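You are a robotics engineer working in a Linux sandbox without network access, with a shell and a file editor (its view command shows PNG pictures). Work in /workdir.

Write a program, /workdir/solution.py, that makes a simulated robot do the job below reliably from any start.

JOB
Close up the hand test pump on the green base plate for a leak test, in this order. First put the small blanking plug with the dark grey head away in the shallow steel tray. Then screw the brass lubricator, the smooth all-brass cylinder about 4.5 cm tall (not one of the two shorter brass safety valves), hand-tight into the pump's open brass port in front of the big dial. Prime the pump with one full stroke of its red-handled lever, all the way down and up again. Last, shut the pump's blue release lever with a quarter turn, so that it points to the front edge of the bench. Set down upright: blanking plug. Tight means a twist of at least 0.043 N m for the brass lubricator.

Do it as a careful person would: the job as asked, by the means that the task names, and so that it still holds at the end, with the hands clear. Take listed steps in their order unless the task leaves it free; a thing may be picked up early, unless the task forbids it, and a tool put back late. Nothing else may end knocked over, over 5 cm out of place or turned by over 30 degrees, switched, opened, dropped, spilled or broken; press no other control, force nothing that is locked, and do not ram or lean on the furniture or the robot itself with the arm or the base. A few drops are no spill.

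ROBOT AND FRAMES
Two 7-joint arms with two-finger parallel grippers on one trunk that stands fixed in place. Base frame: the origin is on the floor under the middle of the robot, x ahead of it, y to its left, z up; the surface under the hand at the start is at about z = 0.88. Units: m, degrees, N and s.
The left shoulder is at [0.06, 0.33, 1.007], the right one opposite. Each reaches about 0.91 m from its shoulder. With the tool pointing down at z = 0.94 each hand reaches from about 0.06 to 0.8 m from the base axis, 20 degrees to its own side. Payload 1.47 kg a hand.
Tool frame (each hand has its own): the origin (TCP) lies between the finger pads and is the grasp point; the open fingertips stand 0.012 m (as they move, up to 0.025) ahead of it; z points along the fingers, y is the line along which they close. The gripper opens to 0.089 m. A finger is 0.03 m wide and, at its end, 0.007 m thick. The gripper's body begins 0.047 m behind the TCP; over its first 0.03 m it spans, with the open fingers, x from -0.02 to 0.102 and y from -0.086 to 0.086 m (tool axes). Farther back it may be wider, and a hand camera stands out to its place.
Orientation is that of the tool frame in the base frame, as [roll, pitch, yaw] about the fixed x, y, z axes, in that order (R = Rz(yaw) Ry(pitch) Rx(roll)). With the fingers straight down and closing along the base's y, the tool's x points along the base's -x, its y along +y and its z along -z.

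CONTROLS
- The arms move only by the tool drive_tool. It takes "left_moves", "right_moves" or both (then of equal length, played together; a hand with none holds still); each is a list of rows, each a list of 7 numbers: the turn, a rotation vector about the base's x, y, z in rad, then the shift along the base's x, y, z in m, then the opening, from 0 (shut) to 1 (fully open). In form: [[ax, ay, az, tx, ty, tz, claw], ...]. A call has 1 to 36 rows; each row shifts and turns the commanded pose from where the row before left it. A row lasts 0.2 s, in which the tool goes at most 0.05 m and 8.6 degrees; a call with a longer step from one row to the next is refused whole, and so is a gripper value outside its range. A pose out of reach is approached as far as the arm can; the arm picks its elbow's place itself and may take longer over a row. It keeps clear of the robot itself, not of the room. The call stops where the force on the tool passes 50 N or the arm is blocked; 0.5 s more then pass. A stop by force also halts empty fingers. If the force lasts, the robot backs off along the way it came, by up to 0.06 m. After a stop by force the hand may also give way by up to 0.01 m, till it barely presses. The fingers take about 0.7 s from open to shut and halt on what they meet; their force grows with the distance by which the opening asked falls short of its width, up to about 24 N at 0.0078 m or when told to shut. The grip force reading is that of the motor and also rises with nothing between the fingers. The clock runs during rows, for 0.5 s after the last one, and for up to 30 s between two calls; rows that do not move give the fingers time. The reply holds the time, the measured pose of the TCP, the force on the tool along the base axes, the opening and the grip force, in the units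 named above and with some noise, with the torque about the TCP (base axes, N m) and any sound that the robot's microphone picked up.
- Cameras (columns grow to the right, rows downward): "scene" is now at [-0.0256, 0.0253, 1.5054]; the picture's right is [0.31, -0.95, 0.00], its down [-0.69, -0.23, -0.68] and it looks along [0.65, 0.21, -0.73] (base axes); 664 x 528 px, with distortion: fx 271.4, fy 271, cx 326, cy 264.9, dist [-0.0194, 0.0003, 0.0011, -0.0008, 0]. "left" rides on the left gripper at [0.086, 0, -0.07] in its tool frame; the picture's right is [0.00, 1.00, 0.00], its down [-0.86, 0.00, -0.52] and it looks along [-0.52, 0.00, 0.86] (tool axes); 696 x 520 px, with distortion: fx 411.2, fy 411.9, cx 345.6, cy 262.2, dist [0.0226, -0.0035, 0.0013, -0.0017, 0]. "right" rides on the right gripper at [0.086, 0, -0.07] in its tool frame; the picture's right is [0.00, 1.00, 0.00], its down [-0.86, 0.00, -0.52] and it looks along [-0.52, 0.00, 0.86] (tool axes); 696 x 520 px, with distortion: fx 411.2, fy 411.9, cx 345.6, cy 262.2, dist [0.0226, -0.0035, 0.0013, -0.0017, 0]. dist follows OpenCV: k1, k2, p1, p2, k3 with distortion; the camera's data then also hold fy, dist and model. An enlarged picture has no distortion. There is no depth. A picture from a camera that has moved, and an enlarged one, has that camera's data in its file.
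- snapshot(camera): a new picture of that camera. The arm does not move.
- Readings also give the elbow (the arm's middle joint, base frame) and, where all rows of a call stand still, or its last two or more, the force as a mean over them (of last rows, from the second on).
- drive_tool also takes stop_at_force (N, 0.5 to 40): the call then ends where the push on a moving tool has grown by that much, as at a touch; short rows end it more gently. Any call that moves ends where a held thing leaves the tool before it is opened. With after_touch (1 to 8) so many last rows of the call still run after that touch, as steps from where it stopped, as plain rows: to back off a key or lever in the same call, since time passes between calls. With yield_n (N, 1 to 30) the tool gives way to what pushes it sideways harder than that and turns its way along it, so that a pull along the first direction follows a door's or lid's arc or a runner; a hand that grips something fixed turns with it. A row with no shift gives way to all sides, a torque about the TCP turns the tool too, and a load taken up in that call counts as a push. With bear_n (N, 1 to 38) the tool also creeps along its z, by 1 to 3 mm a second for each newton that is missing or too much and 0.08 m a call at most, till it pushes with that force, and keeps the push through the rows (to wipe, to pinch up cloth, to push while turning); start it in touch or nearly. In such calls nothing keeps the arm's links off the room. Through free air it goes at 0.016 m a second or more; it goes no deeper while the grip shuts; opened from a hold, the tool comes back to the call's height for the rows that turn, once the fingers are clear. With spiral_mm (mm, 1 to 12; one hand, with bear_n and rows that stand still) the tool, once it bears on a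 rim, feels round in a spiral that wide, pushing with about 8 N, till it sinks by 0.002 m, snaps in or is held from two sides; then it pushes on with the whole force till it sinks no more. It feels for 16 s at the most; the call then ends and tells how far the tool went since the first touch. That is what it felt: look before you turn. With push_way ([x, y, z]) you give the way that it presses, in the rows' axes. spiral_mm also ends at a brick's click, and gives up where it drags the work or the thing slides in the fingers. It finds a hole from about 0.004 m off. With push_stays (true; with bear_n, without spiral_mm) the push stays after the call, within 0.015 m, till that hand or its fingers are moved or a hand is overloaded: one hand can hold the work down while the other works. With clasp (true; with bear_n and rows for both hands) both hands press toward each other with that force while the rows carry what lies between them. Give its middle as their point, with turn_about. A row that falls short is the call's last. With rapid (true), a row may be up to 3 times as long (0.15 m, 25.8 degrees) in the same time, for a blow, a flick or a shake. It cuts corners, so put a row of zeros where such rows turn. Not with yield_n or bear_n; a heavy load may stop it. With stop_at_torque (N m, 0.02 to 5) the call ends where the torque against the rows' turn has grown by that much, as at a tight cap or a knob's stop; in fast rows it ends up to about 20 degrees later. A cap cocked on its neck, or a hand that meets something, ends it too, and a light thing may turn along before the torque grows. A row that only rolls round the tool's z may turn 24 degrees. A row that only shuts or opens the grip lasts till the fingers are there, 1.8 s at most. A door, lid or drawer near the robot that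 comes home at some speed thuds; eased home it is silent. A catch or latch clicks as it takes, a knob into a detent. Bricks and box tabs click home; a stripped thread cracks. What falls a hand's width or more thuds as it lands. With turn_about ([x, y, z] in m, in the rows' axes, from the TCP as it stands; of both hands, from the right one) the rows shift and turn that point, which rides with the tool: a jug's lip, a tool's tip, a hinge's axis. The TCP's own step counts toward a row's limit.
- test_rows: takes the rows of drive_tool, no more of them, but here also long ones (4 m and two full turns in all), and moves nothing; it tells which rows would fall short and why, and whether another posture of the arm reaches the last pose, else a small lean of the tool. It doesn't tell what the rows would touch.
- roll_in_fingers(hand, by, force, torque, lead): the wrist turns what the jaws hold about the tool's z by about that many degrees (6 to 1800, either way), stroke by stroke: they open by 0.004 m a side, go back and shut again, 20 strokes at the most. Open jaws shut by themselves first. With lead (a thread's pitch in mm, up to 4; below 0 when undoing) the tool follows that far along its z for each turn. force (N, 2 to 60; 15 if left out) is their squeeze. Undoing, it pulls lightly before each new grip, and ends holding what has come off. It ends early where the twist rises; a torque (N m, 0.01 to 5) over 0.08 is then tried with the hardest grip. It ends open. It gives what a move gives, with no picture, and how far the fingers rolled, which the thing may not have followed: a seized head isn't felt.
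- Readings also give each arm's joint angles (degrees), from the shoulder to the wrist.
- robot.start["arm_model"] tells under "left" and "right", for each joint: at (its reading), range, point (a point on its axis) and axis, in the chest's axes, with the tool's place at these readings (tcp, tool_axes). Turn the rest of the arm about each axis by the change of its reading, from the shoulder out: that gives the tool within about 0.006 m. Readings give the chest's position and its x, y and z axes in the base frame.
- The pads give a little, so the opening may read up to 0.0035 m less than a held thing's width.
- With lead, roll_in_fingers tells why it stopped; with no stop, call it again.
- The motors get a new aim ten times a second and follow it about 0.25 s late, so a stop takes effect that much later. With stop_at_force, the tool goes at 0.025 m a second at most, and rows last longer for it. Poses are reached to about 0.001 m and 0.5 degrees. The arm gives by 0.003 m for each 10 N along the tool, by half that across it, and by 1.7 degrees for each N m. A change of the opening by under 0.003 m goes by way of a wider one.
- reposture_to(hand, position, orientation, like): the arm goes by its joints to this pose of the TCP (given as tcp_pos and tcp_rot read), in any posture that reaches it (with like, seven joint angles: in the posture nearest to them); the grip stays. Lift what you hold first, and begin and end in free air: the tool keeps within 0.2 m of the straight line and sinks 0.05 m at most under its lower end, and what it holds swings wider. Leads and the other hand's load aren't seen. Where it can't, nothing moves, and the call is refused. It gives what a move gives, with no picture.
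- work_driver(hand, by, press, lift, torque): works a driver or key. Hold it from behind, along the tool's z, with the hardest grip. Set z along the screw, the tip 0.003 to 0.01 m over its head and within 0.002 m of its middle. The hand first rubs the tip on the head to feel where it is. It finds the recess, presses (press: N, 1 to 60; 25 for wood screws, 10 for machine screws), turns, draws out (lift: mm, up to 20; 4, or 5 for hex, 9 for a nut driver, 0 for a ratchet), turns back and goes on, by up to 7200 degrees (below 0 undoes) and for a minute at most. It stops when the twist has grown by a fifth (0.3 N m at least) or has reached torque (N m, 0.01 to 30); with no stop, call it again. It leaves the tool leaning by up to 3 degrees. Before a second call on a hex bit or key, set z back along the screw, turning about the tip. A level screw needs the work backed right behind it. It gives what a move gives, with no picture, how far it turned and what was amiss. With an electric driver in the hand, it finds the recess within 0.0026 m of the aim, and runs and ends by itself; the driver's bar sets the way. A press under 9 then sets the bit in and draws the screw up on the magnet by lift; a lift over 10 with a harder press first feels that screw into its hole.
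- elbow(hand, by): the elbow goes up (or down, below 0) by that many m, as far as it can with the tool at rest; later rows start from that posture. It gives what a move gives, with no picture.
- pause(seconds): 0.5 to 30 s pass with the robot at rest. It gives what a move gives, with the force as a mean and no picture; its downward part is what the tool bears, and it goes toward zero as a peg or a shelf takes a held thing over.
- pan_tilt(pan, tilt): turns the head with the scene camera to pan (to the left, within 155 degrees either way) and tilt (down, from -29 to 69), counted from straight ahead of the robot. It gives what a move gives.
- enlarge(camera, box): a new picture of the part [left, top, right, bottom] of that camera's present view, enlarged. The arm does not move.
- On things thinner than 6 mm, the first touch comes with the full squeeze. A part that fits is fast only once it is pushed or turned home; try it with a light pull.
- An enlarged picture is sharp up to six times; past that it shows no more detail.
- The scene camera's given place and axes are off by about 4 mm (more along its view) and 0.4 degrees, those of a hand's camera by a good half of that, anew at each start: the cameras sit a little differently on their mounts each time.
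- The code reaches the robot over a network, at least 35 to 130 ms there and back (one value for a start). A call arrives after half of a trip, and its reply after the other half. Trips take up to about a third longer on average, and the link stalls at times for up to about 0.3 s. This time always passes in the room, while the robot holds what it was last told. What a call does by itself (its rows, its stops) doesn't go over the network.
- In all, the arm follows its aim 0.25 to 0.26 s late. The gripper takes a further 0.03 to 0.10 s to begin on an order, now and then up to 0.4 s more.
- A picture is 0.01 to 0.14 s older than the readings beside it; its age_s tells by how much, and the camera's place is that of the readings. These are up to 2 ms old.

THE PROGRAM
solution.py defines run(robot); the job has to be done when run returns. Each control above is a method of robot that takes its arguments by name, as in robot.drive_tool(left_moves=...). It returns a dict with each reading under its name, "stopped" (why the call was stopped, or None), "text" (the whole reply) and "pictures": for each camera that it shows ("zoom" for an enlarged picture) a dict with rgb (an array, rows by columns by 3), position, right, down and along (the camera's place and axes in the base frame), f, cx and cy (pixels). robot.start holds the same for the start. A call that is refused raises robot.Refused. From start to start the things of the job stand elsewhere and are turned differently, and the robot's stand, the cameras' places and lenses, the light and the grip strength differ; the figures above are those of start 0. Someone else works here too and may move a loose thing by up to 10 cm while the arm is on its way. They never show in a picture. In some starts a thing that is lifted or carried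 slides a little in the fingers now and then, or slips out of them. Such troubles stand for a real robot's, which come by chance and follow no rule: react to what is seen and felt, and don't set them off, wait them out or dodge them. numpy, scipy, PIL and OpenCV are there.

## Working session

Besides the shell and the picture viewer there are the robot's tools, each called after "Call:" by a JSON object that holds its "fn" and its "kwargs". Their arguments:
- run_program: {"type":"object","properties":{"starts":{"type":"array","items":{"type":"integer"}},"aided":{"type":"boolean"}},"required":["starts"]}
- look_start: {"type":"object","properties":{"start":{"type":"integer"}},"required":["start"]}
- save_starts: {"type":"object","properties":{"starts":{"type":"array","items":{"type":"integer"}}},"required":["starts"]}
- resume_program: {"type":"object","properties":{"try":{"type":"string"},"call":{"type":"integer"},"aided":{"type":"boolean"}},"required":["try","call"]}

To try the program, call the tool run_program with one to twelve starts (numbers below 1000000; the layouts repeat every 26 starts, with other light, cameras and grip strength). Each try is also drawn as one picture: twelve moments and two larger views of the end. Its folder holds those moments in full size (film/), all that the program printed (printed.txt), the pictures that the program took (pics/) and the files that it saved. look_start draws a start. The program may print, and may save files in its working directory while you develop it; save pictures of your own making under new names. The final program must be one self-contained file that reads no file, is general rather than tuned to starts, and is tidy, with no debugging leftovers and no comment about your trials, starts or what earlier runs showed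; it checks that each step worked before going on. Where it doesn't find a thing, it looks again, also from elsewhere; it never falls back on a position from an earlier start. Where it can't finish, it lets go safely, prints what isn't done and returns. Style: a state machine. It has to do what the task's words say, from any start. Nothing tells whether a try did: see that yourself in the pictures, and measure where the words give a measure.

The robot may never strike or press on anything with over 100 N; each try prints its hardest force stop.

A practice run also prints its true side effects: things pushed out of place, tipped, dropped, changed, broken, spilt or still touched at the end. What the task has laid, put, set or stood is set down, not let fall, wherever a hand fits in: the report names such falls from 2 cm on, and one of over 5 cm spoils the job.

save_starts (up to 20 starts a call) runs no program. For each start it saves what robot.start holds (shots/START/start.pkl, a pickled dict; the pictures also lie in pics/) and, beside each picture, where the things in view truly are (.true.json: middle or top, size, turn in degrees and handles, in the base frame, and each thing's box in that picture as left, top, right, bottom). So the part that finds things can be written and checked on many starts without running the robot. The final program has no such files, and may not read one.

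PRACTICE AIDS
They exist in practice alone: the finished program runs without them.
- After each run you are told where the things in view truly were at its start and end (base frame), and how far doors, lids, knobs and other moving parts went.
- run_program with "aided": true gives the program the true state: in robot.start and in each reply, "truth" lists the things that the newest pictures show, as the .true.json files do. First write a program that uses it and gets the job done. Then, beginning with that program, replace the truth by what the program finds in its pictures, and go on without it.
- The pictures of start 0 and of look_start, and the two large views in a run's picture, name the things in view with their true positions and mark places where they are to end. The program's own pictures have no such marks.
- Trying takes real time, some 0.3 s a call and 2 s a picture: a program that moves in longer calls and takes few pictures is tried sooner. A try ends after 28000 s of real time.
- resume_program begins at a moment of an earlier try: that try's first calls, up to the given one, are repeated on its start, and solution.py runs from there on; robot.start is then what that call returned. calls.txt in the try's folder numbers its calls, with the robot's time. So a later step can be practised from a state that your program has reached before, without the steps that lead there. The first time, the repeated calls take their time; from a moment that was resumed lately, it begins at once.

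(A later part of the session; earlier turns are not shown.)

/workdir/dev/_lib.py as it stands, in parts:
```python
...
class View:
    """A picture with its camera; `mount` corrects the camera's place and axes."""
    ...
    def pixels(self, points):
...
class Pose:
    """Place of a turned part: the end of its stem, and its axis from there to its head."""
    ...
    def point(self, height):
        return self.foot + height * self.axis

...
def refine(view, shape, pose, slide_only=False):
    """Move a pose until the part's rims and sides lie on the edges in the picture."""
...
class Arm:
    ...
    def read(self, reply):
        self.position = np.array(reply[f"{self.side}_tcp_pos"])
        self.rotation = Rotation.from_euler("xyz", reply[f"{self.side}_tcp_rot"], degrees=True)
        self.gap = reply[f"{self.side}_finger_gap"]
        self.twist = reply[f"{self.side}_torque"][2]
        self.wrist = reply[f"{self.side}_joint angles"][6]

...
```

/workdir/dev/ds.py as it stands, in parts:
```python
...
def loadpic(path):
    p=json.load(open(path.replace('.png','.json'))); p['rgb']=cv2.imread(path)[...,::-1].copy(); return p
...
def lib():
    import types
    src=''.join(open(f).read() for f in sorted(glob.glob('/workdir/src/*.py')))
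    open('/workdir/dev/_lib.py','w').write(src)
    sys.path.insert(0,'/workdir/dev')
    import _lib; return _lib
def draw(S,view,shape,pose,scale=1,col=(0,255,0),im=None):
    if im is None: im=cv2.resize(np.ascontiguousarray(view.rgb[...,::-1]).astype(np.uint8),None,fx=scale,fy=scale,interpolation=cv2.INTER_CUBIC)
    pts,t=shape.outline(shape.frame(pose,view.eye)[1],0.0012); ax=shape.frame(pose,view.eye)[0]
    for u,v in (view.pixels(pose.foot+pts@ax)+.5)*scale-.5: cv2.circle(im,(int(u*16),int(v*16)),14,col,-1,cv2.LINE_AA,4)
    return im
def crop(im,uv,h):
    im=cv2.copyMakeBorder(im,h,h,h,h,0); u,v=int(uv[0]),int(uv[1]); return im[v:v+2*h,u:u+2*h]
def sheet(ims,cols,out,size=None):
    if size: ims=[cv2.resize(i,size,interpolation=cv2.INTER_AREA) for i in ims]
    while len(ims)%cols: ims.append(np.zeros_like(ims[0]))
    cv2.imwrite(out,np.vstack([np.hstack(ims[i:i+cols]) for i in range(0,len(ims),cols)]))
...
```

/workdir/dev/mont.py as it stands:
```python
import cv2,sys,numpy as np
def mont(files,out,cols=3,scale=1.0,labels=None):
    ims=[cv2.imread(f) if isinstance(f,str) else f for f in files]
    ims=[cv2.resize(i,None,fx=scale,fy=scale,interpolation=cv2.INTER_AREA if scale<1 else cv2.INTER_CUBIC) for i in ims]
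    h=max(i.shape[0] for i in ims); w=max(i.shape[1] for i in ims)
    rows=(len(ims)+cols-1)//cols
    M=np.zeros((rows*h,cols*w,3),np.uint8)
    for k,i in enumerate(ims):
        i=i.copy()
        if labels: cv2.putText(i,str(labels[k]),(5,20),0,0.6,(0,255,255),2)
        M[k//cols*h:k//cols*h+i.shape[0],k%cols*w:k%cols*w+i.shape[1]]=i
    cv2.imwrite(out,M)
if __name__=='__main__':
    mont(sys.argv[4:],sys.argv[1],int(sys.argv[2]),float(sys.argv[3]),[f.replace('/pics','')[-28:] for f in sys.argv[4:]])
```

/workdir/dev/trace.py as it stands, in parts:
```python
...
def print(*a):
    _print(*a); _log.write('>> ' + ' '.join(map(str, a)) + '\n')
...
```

```bash
cd /workdir && head -130 runs/011_start0/trace.txt | cut -c1-215
```

```text
== survey  call 0 t 0
      #1 r n8  p[0.2996, -0.3309, 1.2501] r[179.7, 0.0, 155.2] g0.0890 F[0.0, -0.4, -0.3] J[29, -35, -14, 97, -9, 116, -142] el1.28   
    TRUTH blanking plug ([0.328, 0.107, 0.895], 0, None)
    TRUTH pump lever ([0.584, -0.03, 1.033], None, -0.0)
    TRUTH release lever ([0.585, -0.131, 0.929], None, 90.0)
    TRUTH brass lubricator ([0.441, 0.1, 0.902], 0, None)
    TRUTH steel parts tray ([0.576, 0.212, 0.891], 0, None)
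      #2 l n11  p[0.2497, 0.4396, 1.2193] r[-179.8, -0.1, -110.1] g0.0888 F[-0.1, 0.5, 0.3] J[17, -45, -20, 107, -15, 116, -114] el1.25   
    #3 pan_tilt {'pan': 15, 'tilt': 55}
    #4 snapshot {'camera': 'scene'}
  find_pump -> Frame([0.5802, 0.0658, 0.908] y-0.5 s0.29)
    #5 enlarge {'camera': 'scene', 'box': [103, 188, 327, 367]}
    #6 enlarge {'camera': 'scene', 'box': [234, 176, 450, 348]}
  spot -> [Pose([0.3189, 0.111, 0.88] t0 h0 s0.47), Pose([0.519, 0.5166, 0.88] t0 h0 s0.43), Pose([0.4973, 0.1755, 0.88] t0 h0 s0.31)]
  spot -> [Pose([0.4463, 0.5098, 0.88] t0 h0 s0.21), Pose([0.3109, 0.1088, 0.88] t0 h0 s0.21), Pose([0.5211, 0.6436, 0.88] t0 h0 s0.18)]
  spot -> [Pose([0.3199, 0.1117, 0.88] t0 h0 s0.76), Pose([0.626, 0.4188, 0.88] t0 h0 s0.39), Pose([0.425, 0.1025, 0.88] t0 h0 s0.34)]
  spot -> [Pose([0.4321, 0.1045, 0.88] t0 h0 s0.61), Pose([0.3129, 0.1099, 0.88] t0 h0 s0.37), Pose([0.3832, -0.1212, 0.88] t0 h0 s0.27)]
== calibrate  call 6 t 6
  free_spot -> [0.285, 0.44, 0.88]
      #7 l n22  p[0.2941, 0.4492, 0.9722] r[-180.0, 0.3, 45.9] g0.0888 F[-0.1, -0.1, -0.5] J[-32, -43, 4, 152, 3, 71, 16] el1.26   
    #8 snapshot {'camera': 'left'}
      #9 l n14  p[0.3355, 0.3994, 1.0588] r[-179.9, -0.1, -38.9] g0.0888 F[-0.1, 0.9, 0.3] J[-6, -39, -6, 135, -4, 83, -49] el1.27   
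    #10 snapshot {'camera': 'left'}
      #11 l n12  p[0.2796, 0.4284, 0.9734] r[-179.9, 0.0, -118.9] g0.0888 F[0.0, 0.6, 0.0] J[10, -55, -26, 154, -21, 79, -120] el1.21   
    #12 snapshot {'camera': 'left'}
  fit_mount -> [-0.0033, 0.0021, 0.0003, -0.0001, -0.0068, 0.0044]
== locate_port  call 12 t 20
  find_pump -> Frame([0.5802, 0.0658, 0.908] y-0.5 s0.29)
      #13 l n18  p[0.5413, 0.0628, 1.0435] r[179.7, 0.1, -175.5] g0.0888 F[-0.4, -0.1, -0.5] J[44, 15, -17, 86, 4, 80, -149] el1.28   
    #14 enlarge {'camera': 'left', 'box': [254, 188, 441, 328]}
  refine -> Pose([0.5949, 0.065, 0.902] t0 h0 s0.84)
== locate_tray  call 14 t 26
  find_tray -> Frame([0.5642, 0.2145, 0.902] y-2.1 s0.91)
      #15 l n5  p[0.5132, 0.1827, 1.0706] r[180.0, 0.1, -147.7] g0.0888 F[-0.3, 0.0, 0.6] J[40, -1, -22, 101, 0, 80, -130] el1.30   
    #16 snapshot {'camera': 'left'}
  find_tray -> Frame([0.5718, 0.2099, 0.902] y-1.8 s0.91)
== find_part  call 16 t 29
      #17 l n8  p[0.3114, 0.1109, 0.9797] r[179.9, 0.2, -175.0] g0.0888 F[-0.3, -0.2, 0.3] J[53, -28, -10, 141, -5, 67, -129] el1.29   
    #18 enlarge {'camera': 'left', 'box': [237, 173, 464, 342]}
  spot -> [Pose([0.3283, 0.1066, 0.88] t0 h0 s0.82), Pose([0.3337, 0.1071, 0.911] t180 h-180 s0.36), Pose([0.3158, 0.1052, 0.891] t90 h6 s0.34)]
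  refine -> Pose([0.3286, 0.1066, 0.8791] t0 h43 s0.80)
  inspect -> Pose([0.3281, 0.1066, 0.88] t0 h0 s0.80)
== pick  call 18 t 32
  best_grasp -> Grasp(St([0.3281, 0.1066, 0.92] y5 p0.0) w0.022)
      #19 l n1  p[0.3117, 0.111, 0.9799] r[179.9, 0.2, -175.0] g0.0374 F[0.4, 0.5, 0.2] J[53, -28, -10, 141, -5, 67, -129] el1.29   
      #20 l n3  p[0.3279, 0.1069, 0.9699] r[179.9, 0.1, -175.0] g0.0374 F[0.3, -0.4, 0.2] J[53, -24, -11, 140, -5, 64, -130] el1.29   
    TRUTH blanking plug ([0.313, 0.096, 0.896], 1, None)
      #21 l n13 {'stop_at_force': 4} p[0.3272, 0.1069, 0.9201] r[179.9, 0.2, -175.0] g0.0374 F[-0.6, 0.6, 0.0] J[52, -21, -12, 145, -5, 55, -131] el1.30   
    TRUTH blanking plug ([0.284, 0.076, 0.895], 0, None)
      #22 l n1  p[0.3274, 0.1067, 0.9205] r[179.9, 0.2, -175.0] g0.0374 F[0.1, -0.4, -0.1] J[52, -21, -12, 145, -5, 55, -131] el1.30   
    #23 enlarge {'camera': 'left', 'box': [223, 237, 483, 431]}
  refine -> Pose([0.3313, 0.1089, 0.8751] t3 h-120 s0.02)
>> Setback: the blanking plug was not where the fingers expected it.
      #24 l n5  p[0.328, 0.1068, 0.971] r[-180.0, 0.3, -175.0] g0.0374 F[0.2, 0.7, 0.0] J[52, -24, -11, 140, -5, 64, -131] el1.30   
== find_part  call 24 t 41
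      #25 l n3  p[0.3201, 0.1056, 0.981] r[179.9, 0.2, -175.0] g0.0374 F[-0.2, 0.2, 0.1] J[52, -26, -10, 139, -5, 66, -130] el1.30   
      #26 l n1  p[0.3201, 0.1055, 0.9811] r[179.9, 0.2, -175.0] g0.0888 F[-0.1, -0.5, -1.2] J[52, -26, -10, 139, -5, 66, -130] el1.30   
    #27 enlarge {'camera': 'left', 'box': [238, 171, 464, 339]}
  spot -> [Pose([0.2863, 0.0754, 0.88] t0 h0 s0.13), Pose([0.2678, 0.0758, 0.891] t90 h-6 s0.10), Pose([0.2895, 0.0755, 0.911] t180 h-180 s0.10)]
  inspect -> None
      #28 l n5  p[0.2573, 0.1002, 1.068] r[179.9, 0.2, -174.9] g0.0888 F[1.1, -0.4, -0.6] J[55, -34, -4, 131, -2, 83, -123] el1.28   
    #29 snapshot {'camera': 'left'}
  spot -> [Pose([0.2836, 0.0761, 0.88] t0 h0 s0.72), Pose([0.5888, 0.0665, 0.911] t180 h-180 s0.50), Pose([0.4291, 0.0997, 0.88] t0 h0 s0.37)]
      #30 l n4  p[0.276, 0.0768, 0.9805] r[180.0, -0.1, 176.3] g0.0888 F[0.2, -0.2, 0.2] J[56, -28, -6, 141, -3, 67, -131] el1.29   
    #31 enlarge {'camera': 'left', 'box': [237, 171, 463, 340]}
  spot -> [Pose([0.2846, 0.0765, 0.88] t0 h0 s0.79), Pose([0.2888, 0.0755, 0.911] t180 h-180 s0.39), Pose([0.2717, 0.0757, 0.891] t90 h0 s0.33)]
  refine -> Pose([0.2849, 0.0759, 0.879] t0 h80 s0.82)
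  inspect -> Pose([0.2843, 0.076, 0.88] t0 h0 s0.82)
== pick  call 31 t 50
  best_grasp -> Grasp(St([0.2843, 0.076, 0.92] y-4 p0.0) w0.022)
      #32 l n1  p[0.2759, 0.0769, 0.9805] r[180.0, 0.0, 176.3] g0.0376 F[-0.1, 0.2, 0.9] J[56, -28, -6, 141, -3, 67, -131] el1.29   
      #33 l n3  p[0.2847, 0.0755, 0.9706] r[180.0, -0.1, 176.3] g0.0376 F[-0.3, -0.2, -0.1] J[56, -26, -7, 141, -3, 65, -132] el1.29   
      #34 l n13 {'stop_at_force': 4} p[0.2846, 0.076, 0.9208] r[180.0, -0.1, 176.3] g0.0376 F[0.4, -0.2, -0.3] J[56, -22, -7, 147, -3, 56, -132] el1.30   
      #35 l n1  p[0.2846, 0.0759, 0.9211] r[180.0, 0.0, 176.3] g0.0376 F[0.3, -0.5, -0.4] J[56, -23, -7, 147, -3, 56, -132] el1.30   
      #36 l n1  p[0.2844, 0.0757, 0.9198] r[180.0, 0.0, 176.3] g0.0376 F[0.2, 0.3, 0.3] J[56, -22, -7, 147, -3, 55, -132] el1.30   
    #37 enlarge {'camera': 'left', 'box': [224, 236, 486, 432]}
  refine -> Pose([0.2847, 0.0761, 0.8796] t0 h52 s0.84)
      #38 l n6  p[0.2844, 0.0757, 0.92] r[180.0, 0.0, 176.7] g0.0222 F[0.0, 0.6, -0.2] J[56, -22, -7, 147, -3, 55, -132] el1.30   
== put_in_tray  call 38 t 60
      #39 l n36  p[0.3094, 0.089, 0.955] r[-179.9, -0.1, -179.9] g0.0000 F[1.1, -0.1, -0.6] J[54, -24, -9, 142, -4, 62, -132] el1.30 STOP stopped in row 9 (left hand): the held thing left the tool; the commanded p  
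    TRUTH blanking plug ([0.284, 0.097, 0.891], 90, None)
>> Setback: the blanking plug slipped out of the fingers.
== find_part  call 39 t 62
      #40 l n5  p[0.2383, 0.0882, 1.0683] r[-179.8, 0.3, -178.9] g0.0000 F[-0.3, 0.1, 0.8] J[56, -35, -2, 132, -1, 83, -124] el1.28   
      #41 l n1  p[0.2383, 0.0882, 1.0683] r[-179.8, 0.3, -178.9] g0.0886 F[0.5, -0.2, 0.5] J[56, -35, -2, 132, -1, 83, -124] el1.28   
    #42 snapshot {'camera': 'left'}
  spot -> [Pose([0.589, 0.0663, 0.911] t180 h-180 s0.46), Pose([0.4264, 0.0996, 0.88] t0 h0 s0.43), Pose([0.2829, 0.0807, 0.891] t90 h90 s0.43)]
      #43 l n36  p[0.529, 0.0905, 1.0069] r[-179.6, 13.4, 86.7] g0.0886 F[-0.3, -0.9, -0.5] J[18, 6, 5, 104, 14, 66, 104] el1.29   
      #44 l n7  p[0.5722, 0.0901, 0.9757] r[-179.7, 15.3, 123.7] g0.0886 F[0.4, 0.3, 0.1] J[20, 9, 2, 108, 11, 50, 140] el1.29   
    #45 enlarge {'camera': 'left', 'box': [240, 169, 467, 339]}
  spot -> [Pose([0.5929, 0.0684, 0.911] t180 h-180 s0.33), Pose([0.5815, 0.0646, 0.891] t90 h-24 s0.19), Pose([0.6122, 0.05, 0.891] t90 h138 s0.17)]
  refine -> Pose([0.5896, 0.072, 0.9162] t178 h77 s0.32)
  inspect -> None
      #46 l n36  p[0.4347, 0.1082, 0.9985] r[180.0, 1.6, -137.0] g0.0886 F[0.3, 0.4, 0.6] J[17, -8, 14, 121, 0, 67, -107] el1.30   
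      #47 l n5  p[0.4184, 0.0964, 0.9802] r[-179.9, 0.2, -167.0] g0.0886 F[0.7, 0.7, 0.4] J[20, -9, 12, 124, 2, 64, -136] el1.30   
    #48 enlarge {'camera': 'left', 'box': [241, 172, 467, 341]}
  spot -> [Pose([0.4529, 0.1003, 0.911] t180 h-180 s0.37), Pose([0.4326, 0.0978, 0.88] t0 h0 s0.25), Pose([0.472, 0.1002, 0.891] t90 h180 s0.17)]
  refine -> Pose([0.4501, 0.0986, 0.9157] t175 h40 s0.28)
  refine -> Pose([0.4334, 0.0983, 0.8794] t5 h-167 s0.16)
  inspect -> None
      #49 l n6  p[0.2743, 0.096, 0.976] r[-179.8, 0.0, 179.1] g0.0886 F[0.1, -0.4, -0.5] J[30, -32, 15, 144, 9, 68, -142] el1.28   
    #50 enlarge {'camera': 'left', 'box': [239, 173, 465, 342]}
  spot -> [Pose([0.2831, 0.0804, 0.891] t90 h90 s0.44), Pose([0.2755, 0.1038, 0.88] t0 h0 s0.38), Pose([0.3047, 0.1067, 0.891] t90 h-174 s0.26)]
  refine -> Pose([0.2839, 0.0808, 0.8909] t90 h90 s0.61)
  refine -> Pose([0.2899, 0.1036, 0.8562] t5 h-180 s0.34)
  inspect -> Pose([0.2838, 0.0808, 0.8909] t90 h90 s0.61)
== pick  call 50 t 91
  best_grasp -> Grasp(St([0.284, 0.112, 0.9122] y270 p-34.9) w0.022)
      #51 l n1  p[0.2746, 0.0959, 0.9762] r[-179.8, 0.0, 179.1] g0.0384 F[0.0, -0.4, 0.0] J[30, -32, 15, 144, 9, 68, -142] el1.28   
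      #52 l n36  p[0.2815, 0.1101, 0.9991] r[-179.5, 33.2, 75.5] g0.0384 F[-0.3, -0.3, -0.6] J[-26, -50, 34, 148, 57, 92, 65] el1.23   
      #53 l n4  p[0.2827, 0.111, 0.9632] r[-179.8, 34.9, 89.5] g0.0384 F[0.1, -0.7, 0.1] J[-24, -60, 37, 159, 66, 86, 73] el1.19   
      #54 l n1  p[0.2834, 0.1115, 0.9617] r[-179.9, 34.9, 90.0] g0.0384 F[-0.5, -0.4, -0.6] J[-25, -60, 37, 159, 67, 86, 73] el1.19   
      #55 l n13 {'stop_at_force': 4} p[0.2832, 0.1113, 0.9132] r[-179.8, 34.9, 90.0] g0.0384 F[0.2, -0.9, -0.8] J[-24, -57, 44, 164, 73, 80, 68] el1.20   
      #56 l n1  p[0.2832, 0.1113, 0.9131] r[-179.9, 34.9, 90.0] g0.0384 F[0.0, 1.1, -0.6] J[-24, -57, 44, 164, 74, 80, 68] el1.20   
      #57 l n1  p[0.2833, 0.1113, 0.912] r[-179.9, 34.9, 90.0] g0.0384 F[-0.1, -1.2, 1.4] J[-24, -57, 44, 164, 74, 80, 68] el1.20   
      #58 l n1  p[0.2838, 0.1119, 0.9122] r[-180.0, 35.4, 89.5] g0.0384 F[-0.2, 0.5, 0.9] J[-24, -56, 44, 164, 74, 80, 67] el1.20   
    #59 enlarge {'camera': 'left', 'box': [226, 234, 483, 427]}
  refine -> Pose([0.2869, 0.0796, 0.8847] t78 h96 snan)
>> Setback: the blanking plug was not where the fingers expected it.
      #60 l n5  p[0.2844, 0.1128, 0.9628] r[179.9, 35.3, 89.4] g0.0384 F[-0.4, -0.3, 0.4] J[-25, -60, 37, 159, 67, 86, 72] el1.19   
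== find_part  call 60 t 111
      #61 l n36  p[0.2773, 0.0982, 0.9983] r[-179.9, 2.0, -166.8] g0.0384 F[0.1, 0.7, -0.6] J[26, -34, 18, 141, 9, 70, -128] el1.28   
      #62 l n4  p[0.2767, 0.0975, 0.976] r[179.9, 0.1, 178.6] g0.0384 F[0.2, -0.4, -0.3] J[30, -32, 14, 144, 8, 68, -142] el1.28   
      #63 l n1  p[0.2768, 0.098, 0.976] r[-179.9, 0.2, 178.7] g0.0885 F[0.2, -0.1, -0.5] J[30, -32, 14, 144, 8, 67, -142] el1.28   
    #64 enlarge {'camera': 'left', 'box': [234, 169, 461, 339]}
  spot -> [Pose([0.2832, 0.0805, 0.891] t90 h90 s0.46), Pose([0.2758, 0.1039, 0.88] t0 h0 s0.37), Pose([0.3049, 0.1067, 0.891] t90 h-174 s0.25)]
  refine -> Pose([0.2841, 0.0809, 0.8906] t90 h89 s0.64)
  refine -> Pose([0.2921, 0.1031, 0.8541] t6 h173 s0.32)
  inspect -> Pose([0.2839, 0.0809, 0.891] t90 h89 s0.64)
== pick  call 64 t 121
```

```bash
cd /workdir && sed -n '130,900p' runs/011_start0/trace.txt | grep -v -E '^      #[0-9]+ [lr] n[0-9]+  p.*el[0-9.]+ +$' | grep -v -E 'enlarge|snapshot|spot ->' | sed -E 's/ J\[[^]]*\] el[0-9.]+//; s/stopped in //' | cut -c1-200 | head -150
```

```text
== pick  call 64 t 121
  best_grasp -> Grasp(St([0.2842, 0.1185, 0.9096] y89 p55.0) w0.022)
      #68 l n13 {'stop_at_force': 4} p[0.2843, 0.1186, 0.9103] r[-179.8, -54.8, -90.7] g0.0381 F[0.7, 0.3, 0.2]   
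  refine -> Pose([0.2837, 0.0803, 0.89] t91 h90 s0.49)
== set_aside  call 71 t 135
  aside_stance -> St([0.2668, 0.2137, 0.9177] y19 p-35.2)
    TRUTH blanking plug ([0.286, 0.221, 0.93], 1, None)
  refine -> Pose([0.287, 0.2209, 0.9157] t3 h-141 snan)
  aside_stance -> St([0.2672, 0.2141, 0.9176] y19 p-33.0)
      #75 l n10 {'stop_at_force': 2.5} p[0.2676, 0.2142, 0.9245] r[-179.8, 33.4, -160.8] g0.0216 F[0.7, -0.1, -0.4]   
    TRUTH blanking plug ([0.285, 0.22, 0.902], 2, None)
      #76 l n15 {'stop_at_force': 2.5} p[0.2677, 0.214, 0.9184] r[-179.7, 33.4, -160.8] g0.0216 F[-0.4, -0.1, 1.0] STOP row 10 (left hand): the force on the tool changed by as much as   
    TRUTH blanking plug ([0.286, 0.22, 0.896], 2, None)
    TRUTH blanking plug ([0.285, 0.221, 0.895], 0, None)
== find_part  call 78 t 152
  refine -> Pose([0.2852, 0.2205, 0.8794] t1 h100 s0.80)
  inspect -> Pose([0.2848, 0.2206, 0.88] t0 h0 s0.80)
== pick  call 81 t 156
  best_grasp -> Grasp(St([0.2848, 0.2206, 0.92] y19 p0.0) w0.022)
      #84 l n13 {'stop_at_force': 4} p[0.2851, 0.2209, 0.9203] r[-180.0, -0.3, -161.4] g0.0382 F[0.1, 0.2, -0.5]   
  refine -> Pose([0.2854, 0.2211, 0.8797] t0 h-71 s0.81)
== put_in_tray  call 87 t 165
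      #88 l n26  p[0.3742, 0.2049, 0.9562] r[179.8, -0.4, -157.0] g0.0001 F[0.2, 0.5, -0.2] STOP row 12 (left hand): the held thing left the tool; the commanded   
    TRUTH blanking plug ([0.326, 0.257, 0.891], 90, None)
>> Setback: the blanking plug slipped out of the fingers.
== find_part  call 88 t 168
  refine -> Pose([0.3158, 0.2465, 0.8893] t88 h44 s0.74)
  refine -> Pose([0.3149, 0.2459, 0.9118] t173 h102 s0.29)
  inspect -> Pose([0.3153, 0.2462, 0.8903] t88 h44 s0.74)
== pick  call 93 t 175
  best_grasp -> Grasp(St([0.3376, 0.2678, 0.9125] y224 p-34.2) w0.022)
      #96 l n13 {'stop_at_force': 4} p[0.3377, 0.2678, 0.9135] r[180.0, 34.2, 44.1] g0.0381 F[-0.5, -0.7, 0.7]   
  refine -> Pose([0.3141, 0.2458, 0.8911] t90 h43 snan)
>> Setback: the blanking plug was not where the fingers expected it.
== find_part  call 100 t 190
  refine -> Pose([0.3159, 0.2466, 0.8892] t88 h44 s0.74)
  refine -> Pose([0.3163, 0.2465, 0.9095] t169 h114 s0.29)
  inspect -> Pose([0.3153, 0.2463, 0.8903] t88 h44 s0.74)
== pick  call 103 t 198
  best_grasp -> Grasp(St([0.342, 0.2722, 0.91] y44 p53.8) w0.022)
      #106 l n13 {'stop_at_force': 4} p[0.3411, 0.2719, 0.911] r[180.0, -53.9, -136.1] g0.0382 F[0.6, 0.9, -0.1]   
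  refine -> Pose([0.3147, 0.2454, 0.8902] t91 h44 s0.59)
== set_aside  call 110 t 211
  aside_stance -> St([0.3244, 0.2601, 0.9178] y33 p-34.2)
    TRUTH blanking plug ([0.34, 0.271, 0.93], 2, None)
  refine -> Pose([0.3408, 0.2709, 0.9144] t2 h41 snan)
  aside_stance -> St([0.3233, 0.2597, 0.9174] y33 p-36.1)
    TRUTH blanking plug ([0.339, 0.27, 0.93], 0, None)
      #114 l n10 {'stop_at_force': 2.5} p[0.3234, 0.26, 0.9245] r[-179.8, 36.1, -147.0] g0.0215 F[0.3, -0.5, -1.5]   
    TRUTH blanking plug ([0.339, 0.27, 0.902], 0, None)
      #115 l n15 {'stop_at_force': 2.5} p[0.3231, 0.2601, 0.9176] r[-179.8, 36.1, -147.0] g0.0215 F[0.0, -0.5, 1.4] STOP row 11 (left hand): the force on the tool changed by as much as   
    TRUTH blanking plug ([0.339, 0.27, 0.896], 0, None)
== find_part  call 117 t 227
  refine -> Pose([0.3395, 0.2701, 0.8795] t0 h97 s0.83)
  inspect -> Pose([0.3393, 0.27, 0.88] t0 h0 s0.83)
== pick  call 120 t 230
  best_grasp -> Grasp(St([0.3393, 0.27, 0.92] y33 p0.0) w0.022)
      #123 l n13 {'stop_at_force': 4} p[0.3387, 0.27, 0.9206] r[179.7, -0.1, -146.8] g0.0380 F[-0.3, -0.2, -0.5]   
  refine -> Pose([0.3397, 0.2704, 0.8798] t0 h127 s0.81)
== put_in_tray  call 126 t 240
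    TRUTH blanking plug ([0.572, 0.21, 0.939], 0, None)
  find_tray -> Frame([0.5721, 0.2093, 0.902] y-0.0 s0.48)
  refine -> Pose([0.5726, 0.2101, 0.9237] t1 h-169 s0.74)
    TRUTH blanking plug ([0.572, 0.209, 0.935], 0, None)
      #131 l n10 {'stop_at_force': 2.5} p[0.5714, 0.2093, 0.9311] r[179.8, -0.3, -148.1] g0.0215 F[0.1, 1.2, -0.9]   
    TRUTH blanking plug ([0.572, 0.21, 0.906], 0, None)
      #132 l n15 {'stop_at_force': 2.5} p[0.5721, 0.2094, 0.9248] r[179.9, -0.2, -148.1] g0.0215 F[1.3, 0.5, 0.2] STOP row 11 (left hand): the force on the tool changed by as much as   
    TRUTH blanking plug ([0.572, 0.21, 0.899], 0, None)
== check_plug  call 134 t 256
  refine -> Pose([0.5732, 0.2096, 0.8835] t0 h169 s0.74)
  inspect -> Pose([0.5748, 0.2108, 0.88] t0 h0 s0.74)
  find_tray -> Frame([0.5711, 0.2101, 0.902] y-1.0 s0.87)
>> Done: blanking plug stood in the tray.
== find_part  call 139 t 261
  refine -> Pose([0.4421, 0.0997, 0.8799] t1 h-175 s0.70)
  refine -> Pose([0.4379, 0.0969, 0.9297] t160 h31 s0.54)
  inspect -> Pose([0.4418, 0.0997, 0.88] t0 h0 s0.70)
== pick  call 141 t 263
  best_grasp -> Grasp(St([0.4418, 0.0997, 0.922] y14 p0.0) w0.024)
      #144 l n13 {'stop_at_force': 4} p[0.4411, 0.0997, 0.922] r[179.9, 0.0, -166.2] g0.0403 F[-0.8, -0.3, -0.1]   
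  refine -> Pose([0.4417, 0.0997, 0.8798] t0 h82 s0.59)
== insert  call 147 t 273
    TRUTH brass lubricator ([0.594, 0.065, 0.939], 0, None)
  refine -> Pose([0.5871, 0.0635, 0.9198] t5 h14 s0.47)
    TRUTH brass lubricator ([0.599, 0.067, 0.935], 5, None)
    TRUTH brass lubricator ([0.6, 0.066, 0.933], 5, None)
      #154 l n15 {'stop_at_force': 3} p[0.5985, 0.0662, 0.9536] r[-180.0, 5.4, -175.6] g0.0232 F[-0.4, -0.3, 0.2] STOP row 7 (left hand): the force on the tool changed by as much as w  
    TRUTH brass lubricator ([0.601, 0.066, 0.931], 5, None)
      #155 l n3 {'bear_n': 5, 'spiral_mm': 6, 'push_way': [0, 0, -1]} p[0.6066, 0.0736, 0.9472] r[-180.0, 4.9, -175.4] g0.0232 F[0.1, 0.8, 0.0] STOP row 3 (left hand): it sank and bears again, or is h
    TRUTH brass lubricator ([0.609, 0.074, 0.924], 5, None)
    TRUTH brass lubricator ([0.608, 0.074, 0.939], 5, None)
>> Setback: the lubricator did not go into the port.
== insert  call 156 t 297
    TRUTH brass lubricator ([0.6, 0.067, 0.939], 5, None)
  refine -> Pose([0.6017, 0.0654, 0.9205] t12 h178 s0.51)
    TRUTH brass lubricator ([0.597, 0.067, 0.932], 7, None)
      #160 l n16 {'stop_at_force': 3} p[0.6002, 0.067, 0.9543] r[179.8, -6.4, -175.5] g0.0232 F[0.5, 0.3, -0.2] STOP row 5 (left hand): the force on the tool changed by as much as w  
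      #161 l n3 {'bear_n': 5, 'spiral_mm': 6, 'push_way': [0, 0, -1]} p[0.6009, 0.0663, 0.9493] r[-178.5, -7.8, -175.8] g0.0232 F[-0.6, -0.6, 2.1] STOP row 3 (left hand): it sank and bears again, or i
    TRUTH brass lubricator ([0.597, 0.066, 0.926], 8, None)
    TRUTH brass lubricator ([0.598, 0.066, 0.941], 7, None)
>> Setback: the lubricator did not go into the port.
== insert  call 162 t 310
    TRUTH brass lubricator ([0.598, 0.067, 0.937], 6, None)
  refine -> Pose([0.5967, 0.0654, 0.9256] t11 h177 s0.54)
== set_aside  call 164 t 311
  aside_stance -> St([0.4044, 0.2202, 0.9139] y26 p18.1)
    TRUTH brass lubricator ([0.398, 0.217, 0.926], 18, None)
  refine -> Pose([0.3954, 0.2147, 0.9125] t2 h59 s0.42)
  aside_stance -> St([0.4041, 0.2201, 0.9147] y26 p16.6)
    TRUTH brass lubricator ([0.399, 0.217, 0.926], 16, None)
      #168 l n10 {'stop_at_force': 2.5} p[0.4048, 0.2203, 0.9258] r[-179.6, -16.5, -154.3] g0.0232 F[-0.5, -0.5, 0.4] STOP row 10 (left hand): the force on the tool changed by as much as   
    TRUTH brass lubricator ([0.399, 0.217, 0.903], 16, None)
    TRUTH brass lubricator ([0.398, 0.218, 0.933], 16, None)
>> Setback: the lubricator did not touch down where it should.
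== set_aside  call 169 t 322
  aside_stance -> St([0.404, 0.2253, 0.9147] y27 p16.6)
    TRUTH brass lubricator ([0.398, 0.222, 0.927], 16, None)
  refine -> Pose([0.3953, 0.2204, 0.9148] t1 h118 s0.43)
  aside_stance -> St([0.4041, 0.2247, 0.9147] y27 p16.8)
      #173 l n10 {'stop_at_force': 2.5} p[0.4042, 0.2249, 0.9258] r[179.8, -16.8, -153.1] g0.0232 F[-0.6, -0.4, -0.1] STOP row 10 (left hand): the force on the tool changed by as much as   
    TRUTH brass lubricator ([0.398, 0.222, 0.903], 16, None)
    TRUTH brass lubricator ([0.397, 0.221, 0.933], 16, None)
>> Setback: the lubricator did not touch down where it should.
== set_aside  call 174 t 329
  aside_stance -> St([0.404, 0.2298, 0.9147] y28 p16.8)
    TRUTH brass lubricator ([0.397, 0.226, 0.927], 16, None)
  refine -> Pose([0.3917, 0.2221, 0.9151] t4 h44 s0.40)
  aside_stance -> St([0.4042, 0.2307, 0.9161] y28 p12.7)
    TRUTH brass lubricator ([0.399, 0.228, 0.929], 12, None)
      #178 l n10 {'stop_at_force': 2.5} p[0.4039, 0.2303, 0.9262] r[179.8, -12.9, -152.1] g0.0232 F[-0.3, 0.1, 0.1] STOP row 10 (left hand): the force on the tool changed by as much as   
    TRUTH brass lubricator ([0.399, 0.228, 0.903], 12, None)
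    TRUTH brass lubricator ([0.399, 0.228, 0.933], 12, None)
>> Setback: the lubricator did not touch down where it should.
== set_aside  call 179 t 335
  aside_stance -> St([0.4041, 0.2358, 0.9161] y28 p12.7)
    TRUTH brass lubricator ([0.4, 0.233, 0.928], 12, None)
  refine -> Pose([0.3981, 0.2315, 0.9167] t6 h-162 s0.46)
  aside_stance -> St([0.4041, 0.2355, 0.9141] y28 p18.2)
    TRUTH brass lubricator ([0.398, 0.232, 0.927], 18, None)
      #183 l n10 {'stop_at_force': 2.5} p[0.4041, 0.2359, 0.9259] r[180.0, -18.3, -151.8] g0.0232 F[-0.3, -0.2, 1.0] STOP row 10 (left hand): the force on the tool changed by as much as   
    TRUTH brass lubricator ([0.397, 0.232, 0.903], 18, None)
    TRUTH brass lubricator ([0.397, 0.232, 0.933], 18, None)
>> Setback: the lubricator did not touch down where it should.
== set_aside  call 184 t 342
  aside_stance -> St([0.4041, 0.2406, 0.9141] y29 p18.2)
    TRUTH brass lubricator ([0.397, 0.237, 0.927], 18, None)
  refine -> Pose([0.3945, 0.2347, 0.9158] t1 h115 s0.49)
  aside_stance -> St([0.4041, 0.2403, 0.914] y29 p18.1)
      #188 l n10 {'stop_at_force': 2.5} p[0.4042, 0.24, 0.9254] r[-179.9, -17.9, -150.8] g0.0232 F[0.4, 0.9, -0.1] STOP row 10 (left hand): the force on the tool changed by as much as   
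    TRUTH brass lubricator ([0.398, 0.236, 0.903], 17, None)
```

```bash
cd /workdir && grep -n -E '#14[4-9] |#15[0-3] ' runs/011_start0/trace.txt | cut -c1-150; ls runs/011_start0/pics/*.png | sed 's/.*\///' | tr '\n' ' '; P=runs/011_start0/pics; python3 dev/mont.py view/m2.png 3 0.7 $P/146_zoom.png $P/149_zoom.png $P/158_zoom.png $P/059_zoom.png $P/073_zoom.png $P/129_zoom.png
```

```text
285:      #144 l n13 {'stop_at_force': 4} p[0.4411, 0.0997, 0.922] r[179.9, 0.0, -166.2] g0.0403 F[-0.8, -0.3, -0.1] J[30, -2, 2, 126, 0, 55, -135] el
286:      #145 l n1  p[0.4412, 0.0997, 0.9223] r[179.9, 0.1, -166.2] g0.0403 F[-0.3, 0.5, -0.7] J[30, -2, 2, 126, 0, 55, -135] el1.30   
287:    #146 enlarge {'camera': 'left', 'box': [219, 245, 488, 446]}
289:      #147 l n6  p[0.4412, 0.0997, 0.9223] r[179.9, 0.1, -166.2] g0.0232 F[-0.1, 0.2, 0.3] J[30, -2, 2, 126, 0, 55, -135] el1.30   
291:      #148 l n16  p[0.594, 0.0653, 0.9624] r[180.0, 0.1, -175.6] g0.0232 F[0.8, 0.5, 0.0] J[25, 25, 1, 85, -1, 70, -149] el1.25   
293:    #149 enlarge {'camera': 'left', 'box': [219, 245, 488, 446]}
295:      #150 l n2  p[0.5973, 0.067, 0.9577] r[179.9, 5.4, -175.5] g0.0232 F[0.5, -0.3, -1.5] J[26, 22, 1, 91, -4, 62, -147] el1.26   
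297:      #151 l n1  p[0.5974, 0.0661, 0.9577] r[180.0, 5.4, -175.6] g0.0232 F[0.3, 0.9, -0.5] J[26, 22, 1, 91, -4, 63, -147] el1.26   
298:      #152 l n1  p[0.5974, 0.066, 0.9562] r[180.0, 5.3, -175.6] g0.0232 F[0.7, 0.5, -0.8] J[26, 22, 1, 91, -4, 62, -147] el1.26   
300:      #153 l n1  p[0.5987, 0.0663, 0.957] r[-180.0, 5.4, -175.6] g0.0232 F[-0.3, -0.7, -1.0] J[26, 22, 1, 91, -4, 62, -147] el1.26   
000_left.png 000_right.png 000_scene.png 005_scene.png 006_zoom.png 007_zoom.png 010_left.png 012_left.png 015_left.png 018_zoom.png 020_left.png 023_zoom.png 029_zoom.png 034_zoom.png 036_left.png 039_zoom.png 046_zoom.png 052_left.png 056_zoom.png 060_zoom.png 062_zoom.png 074_zoom.png 080_zoom.png 087_zoom.png 091_zoom.png 101_zoom.png 107_zoom.png 113_left.png 115_zoom.png 122_zoom.png 127_zoom.png 134_zoom.png 137_zoom.png 146_zoom.png 152_zoom.png 155_left.png 156_zoom.png 165_zoom.png 168_left.png 170_zoom.png 175_zoom.png 179_zoom.png 189_zoom.png 195_zoom.png 198_zoom.png 203_zoom.png 208_zoom.png 214_zoom.png 219_zoom.png 227_left.png 229_zoom.png 235_zoom.png 240_zoom.png 247_zoom.png 251_zoom.png 259_zoom.png 265_zoom.png 270_left.png 272_zoom.png 280_zoom.png 284_zoom.png 292_zoom.png 298_left.png 301_zoom.png 309_zoom.png 315_zoom.png 322_zoom.png 325_zoom.png 335_zoom.png 340_zoom.png 345_left.png 347_zoom.png 353_zoom.png 356_zoom.png 365_zoom.png 466_zoom.png 471_right.png 486_right.png 489_right.png 499_right.png 504_zoom.png 506_left.png [ WARN:0@0.053] global loadsave.cpp:275 findDecoder imread_('runs/011_start0/pics/149_zoom.png'): can't open/read file: check file path/integrity
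[ WARN:0@0.053] global loadsave.cpp:275 findDecoder imread_('runs/011_start0/pics/158_zoom.png'): can't open/read file: check file path/integrity
[ WARN:0@0.053] global loadsave.cpp:275 findDecoder imread_('runs/011_start0/pics/059_zoom.png'): can't open/read file: check file path/integrity
[ WARN:0@0.053] global loadsave.cpp:275 findDecoder imread_('runs/011_start0/pics/073_zoom.png'): can't open/read file: check file path/integrity
[ WARN:0@0.053] global loadsave.cpp:275 findDecoder imread_('runs/011_start0/pics/129_zoom.png'): can't open/read file: check file path/integrity
Traceback (most recent call last):
  File "/workdir/dev/mont.py", line 14, in <module>
    mont(sys.argv[4:],sys.argv[1],int(sys.argv[2]),float(sys.argv[3]),[f.replace('/pics','')[-28:] for f in sys.argv[4:]])
    ~~~~^^^^^^^^^^^^^^^^^^^^^^^^^^^^^^^^^^^^^^^^^^^^^^^^^^^^^^^^^^^^^^^^^^^^^^^^^^^^^^^^^^^^^^^^^^^^^^^^^^^^^^^^^^^^^^^^^^
  File "/workdir/dev/mont.py", line 4, in mont
    ims=[cv2.resize(i,None,fx=scale,fy=scale,interpolation=cv2.INTER_AREA if scale<1 else cv2.INTER_CUBIC) for i in ims]
         ~~~~~~~~~~^^^^^^^^^^^^^^^^^^^^^^^^^^^^^^^^^^^^^^^^^^^^^^^^^^^^^^^^^^^^^^^^^^^^^^^^^^^^^^^^^^^^^^^
cv2.error: OpenCV(4.12.0) /io/opencv/modules/imgproc/src/resize.cpp:4208: error: (-215:Assertion failed) !ssize.empty() in function 'resize'
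```

```bash
cd /workdir && cat > dev/picof.py <<'E'
import re,glob,sys
def picmap(run):
    calls=[int(m.group(1)) for m in re.finditer(r'#(\d+) (?:snapshot|enlarge)',open(run+'/trace.txt').read())]
    F=sorted(glob.glob(run+'/pics/*.png'),key=lambda f:int(f.split('/')[-1].split('_')[0]))[3:]
    return dict(zip(calls,F))
if __name__=='__main__':
    M=picmap(sys.argv[1]); print(' '.join(M[int(c)] for c in sys.argv[2:]))
E
python3 dev/mont.py view/m2.png 3 0.7 $(python3 dev/picof.py runs/011_start0 146 149 158 59 73 130)
```

```text
Traceback (most recent call last):
  File "/workdir/dev/picof.py", line 7, in <module>
    M=picmap(sys.argv[1]); print(' '.join(M[int(c)] for c in sys.argv[2:]))
                                 ~~~~~~~~^^^^^^^^^^^^^^^^^^^^^^^^^^^^^^^^^
  File "/workdir/dev/picof.py", line 7, in <genexpr>
    M=picmap(sys.argv[1]); print(' '.join(M[int(c)] for c in sys.argv[2:]))
                                          ~^^^^^^^^
KeyError: 130
Traceback (most recent call last):
  File "/workdir/dev/mont.py", line 14, in <module>
    mont(sys.argv[4:],sys.argv[1],int(sys.argv[2]),float(sys.argv[3]),[f.replace('/pics','')[-28:] for f in sys.argv[4:]])
    ~~~~^^^^^^^^^^^^^^^^^^^^^^^^^^^^^^^^^^^^^^^^^^^^^^^^^^^^^^^^^^^^^^^^^^^^^^^^^^^^^^^^^^^^^^^^^^^^^^^^^^^^^^^^^^^^^^^^^^
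  File "/workdir/dev/mont.py", line 5, in mont
    h=max(i.shape[0] for i in ims); w=max(i.shape[1] for i in ims)
ValueError: max() iterable argument is empty
```

View /workdir/view/m2.png

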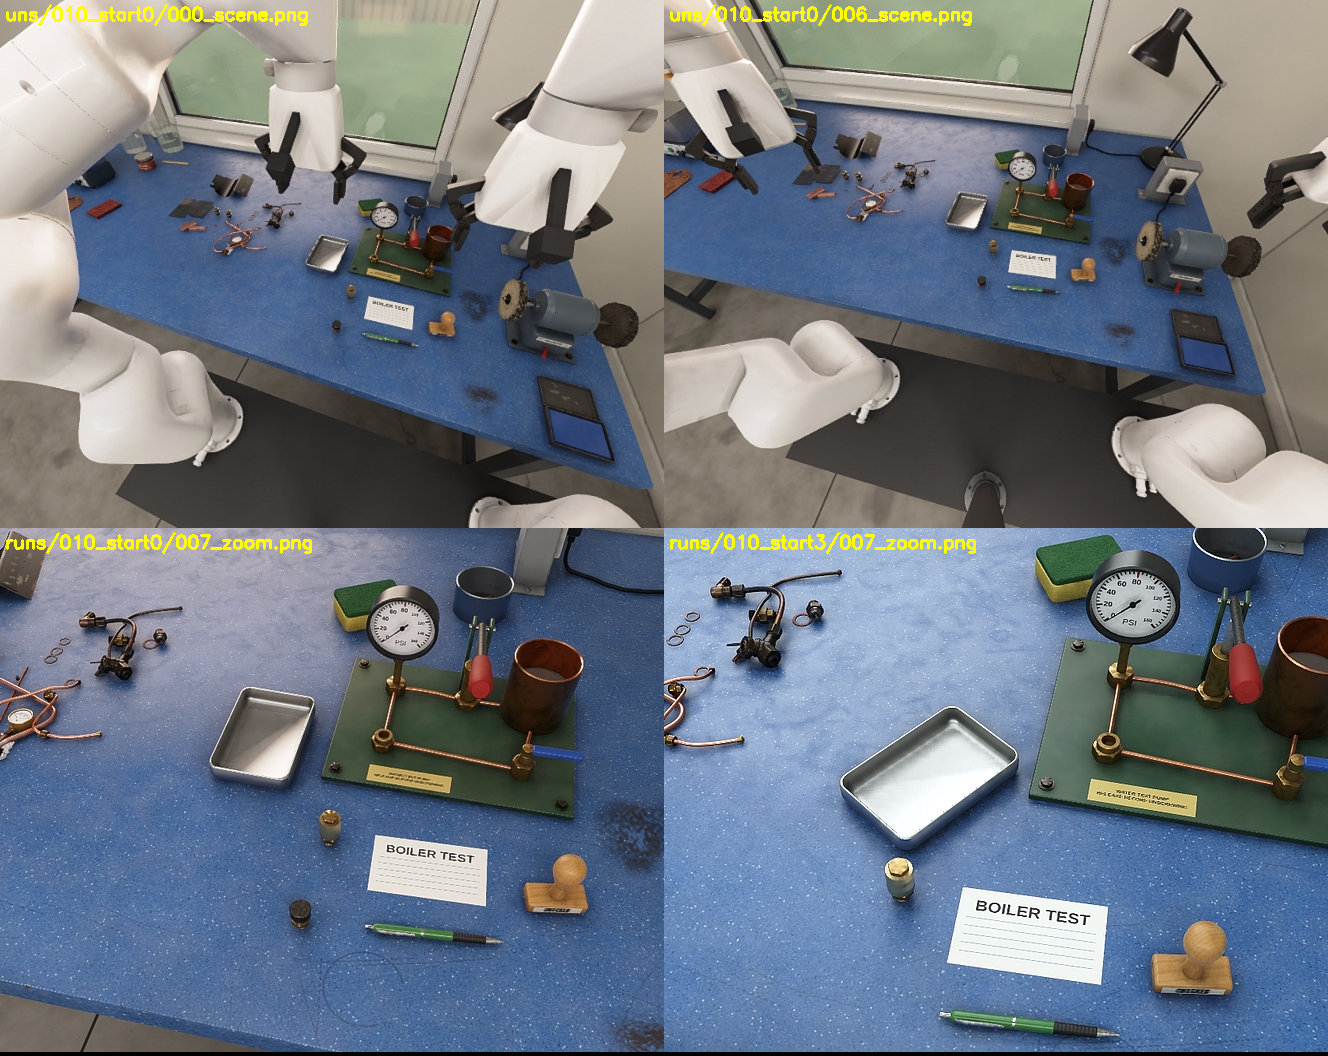

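```bash
cd /workdir && rm view/m2.png; python3 dev/mont.py view/m2.png 3 0.7 $(python3 dev/picof.py runs/011_start0 146 149 158 59 73 129) && echo ok
```

```text
ok
```

View /workdir/view/m2.png

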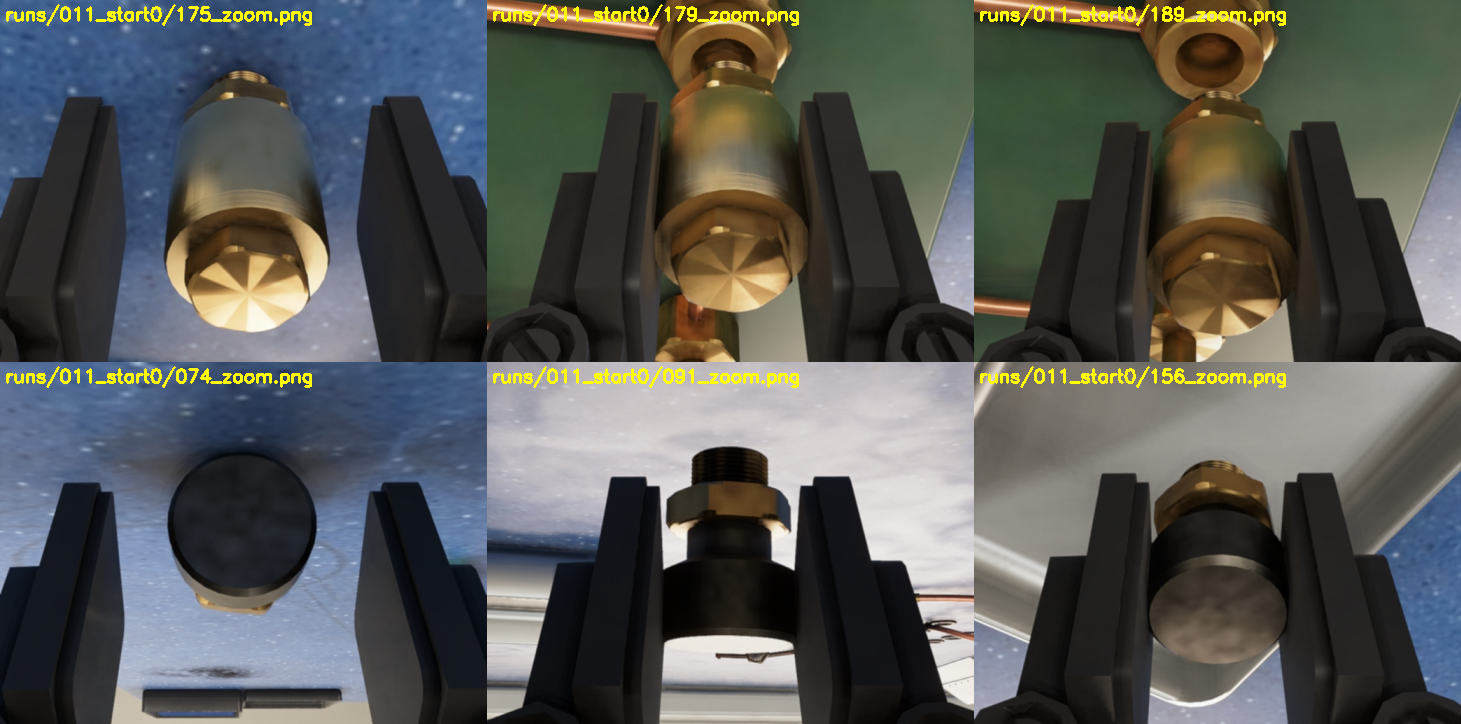

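```bash
cd /workdir && cat > dev/t_hold.py <<'E'
from ds import *
from picof import picmap
S=lib(); np.set_printoptions(precision=4,suppress=True)
M=picmap('/workdir/runs/011_start0'); m=np.array([-0.0033, 0.0021, 0.0003, -0.0001, -0.0068, 0.0044])
ims=[]
for c,foot in ((146,[0.441,0.1,0.88]),(149,[0.594,0.065,0.917])):
    v=S.View(loadpic(M[c]),m); sh=S.LUBRICATOR
    p=S.refine(v,sh,S.Pose(np.array(foot),S.UP)); print(p,p.tilt)
    ims.append(crop(draw(S,v,sh,p,1.6),v.pixels(p.point(0.027))*1.6,330))
sheet(ims,2,'/workdir/view/m1.png')
E
cd dev && timeout 100 python3 -u t_hold.py
```

```text
Pose(foot=array([0.4417, 0.0997, 0.8797]), axis=array([0.0009, 0.0047, 1.    ]), score=0.5930228867229993) 0.27491779890166246
Pose(foot=array([0.5948, 0.065 , 0.9159]), axis=array([0.0061, 0.0016, 1.    ]), score=0.6136970127648479) 0.36212803506800634
```

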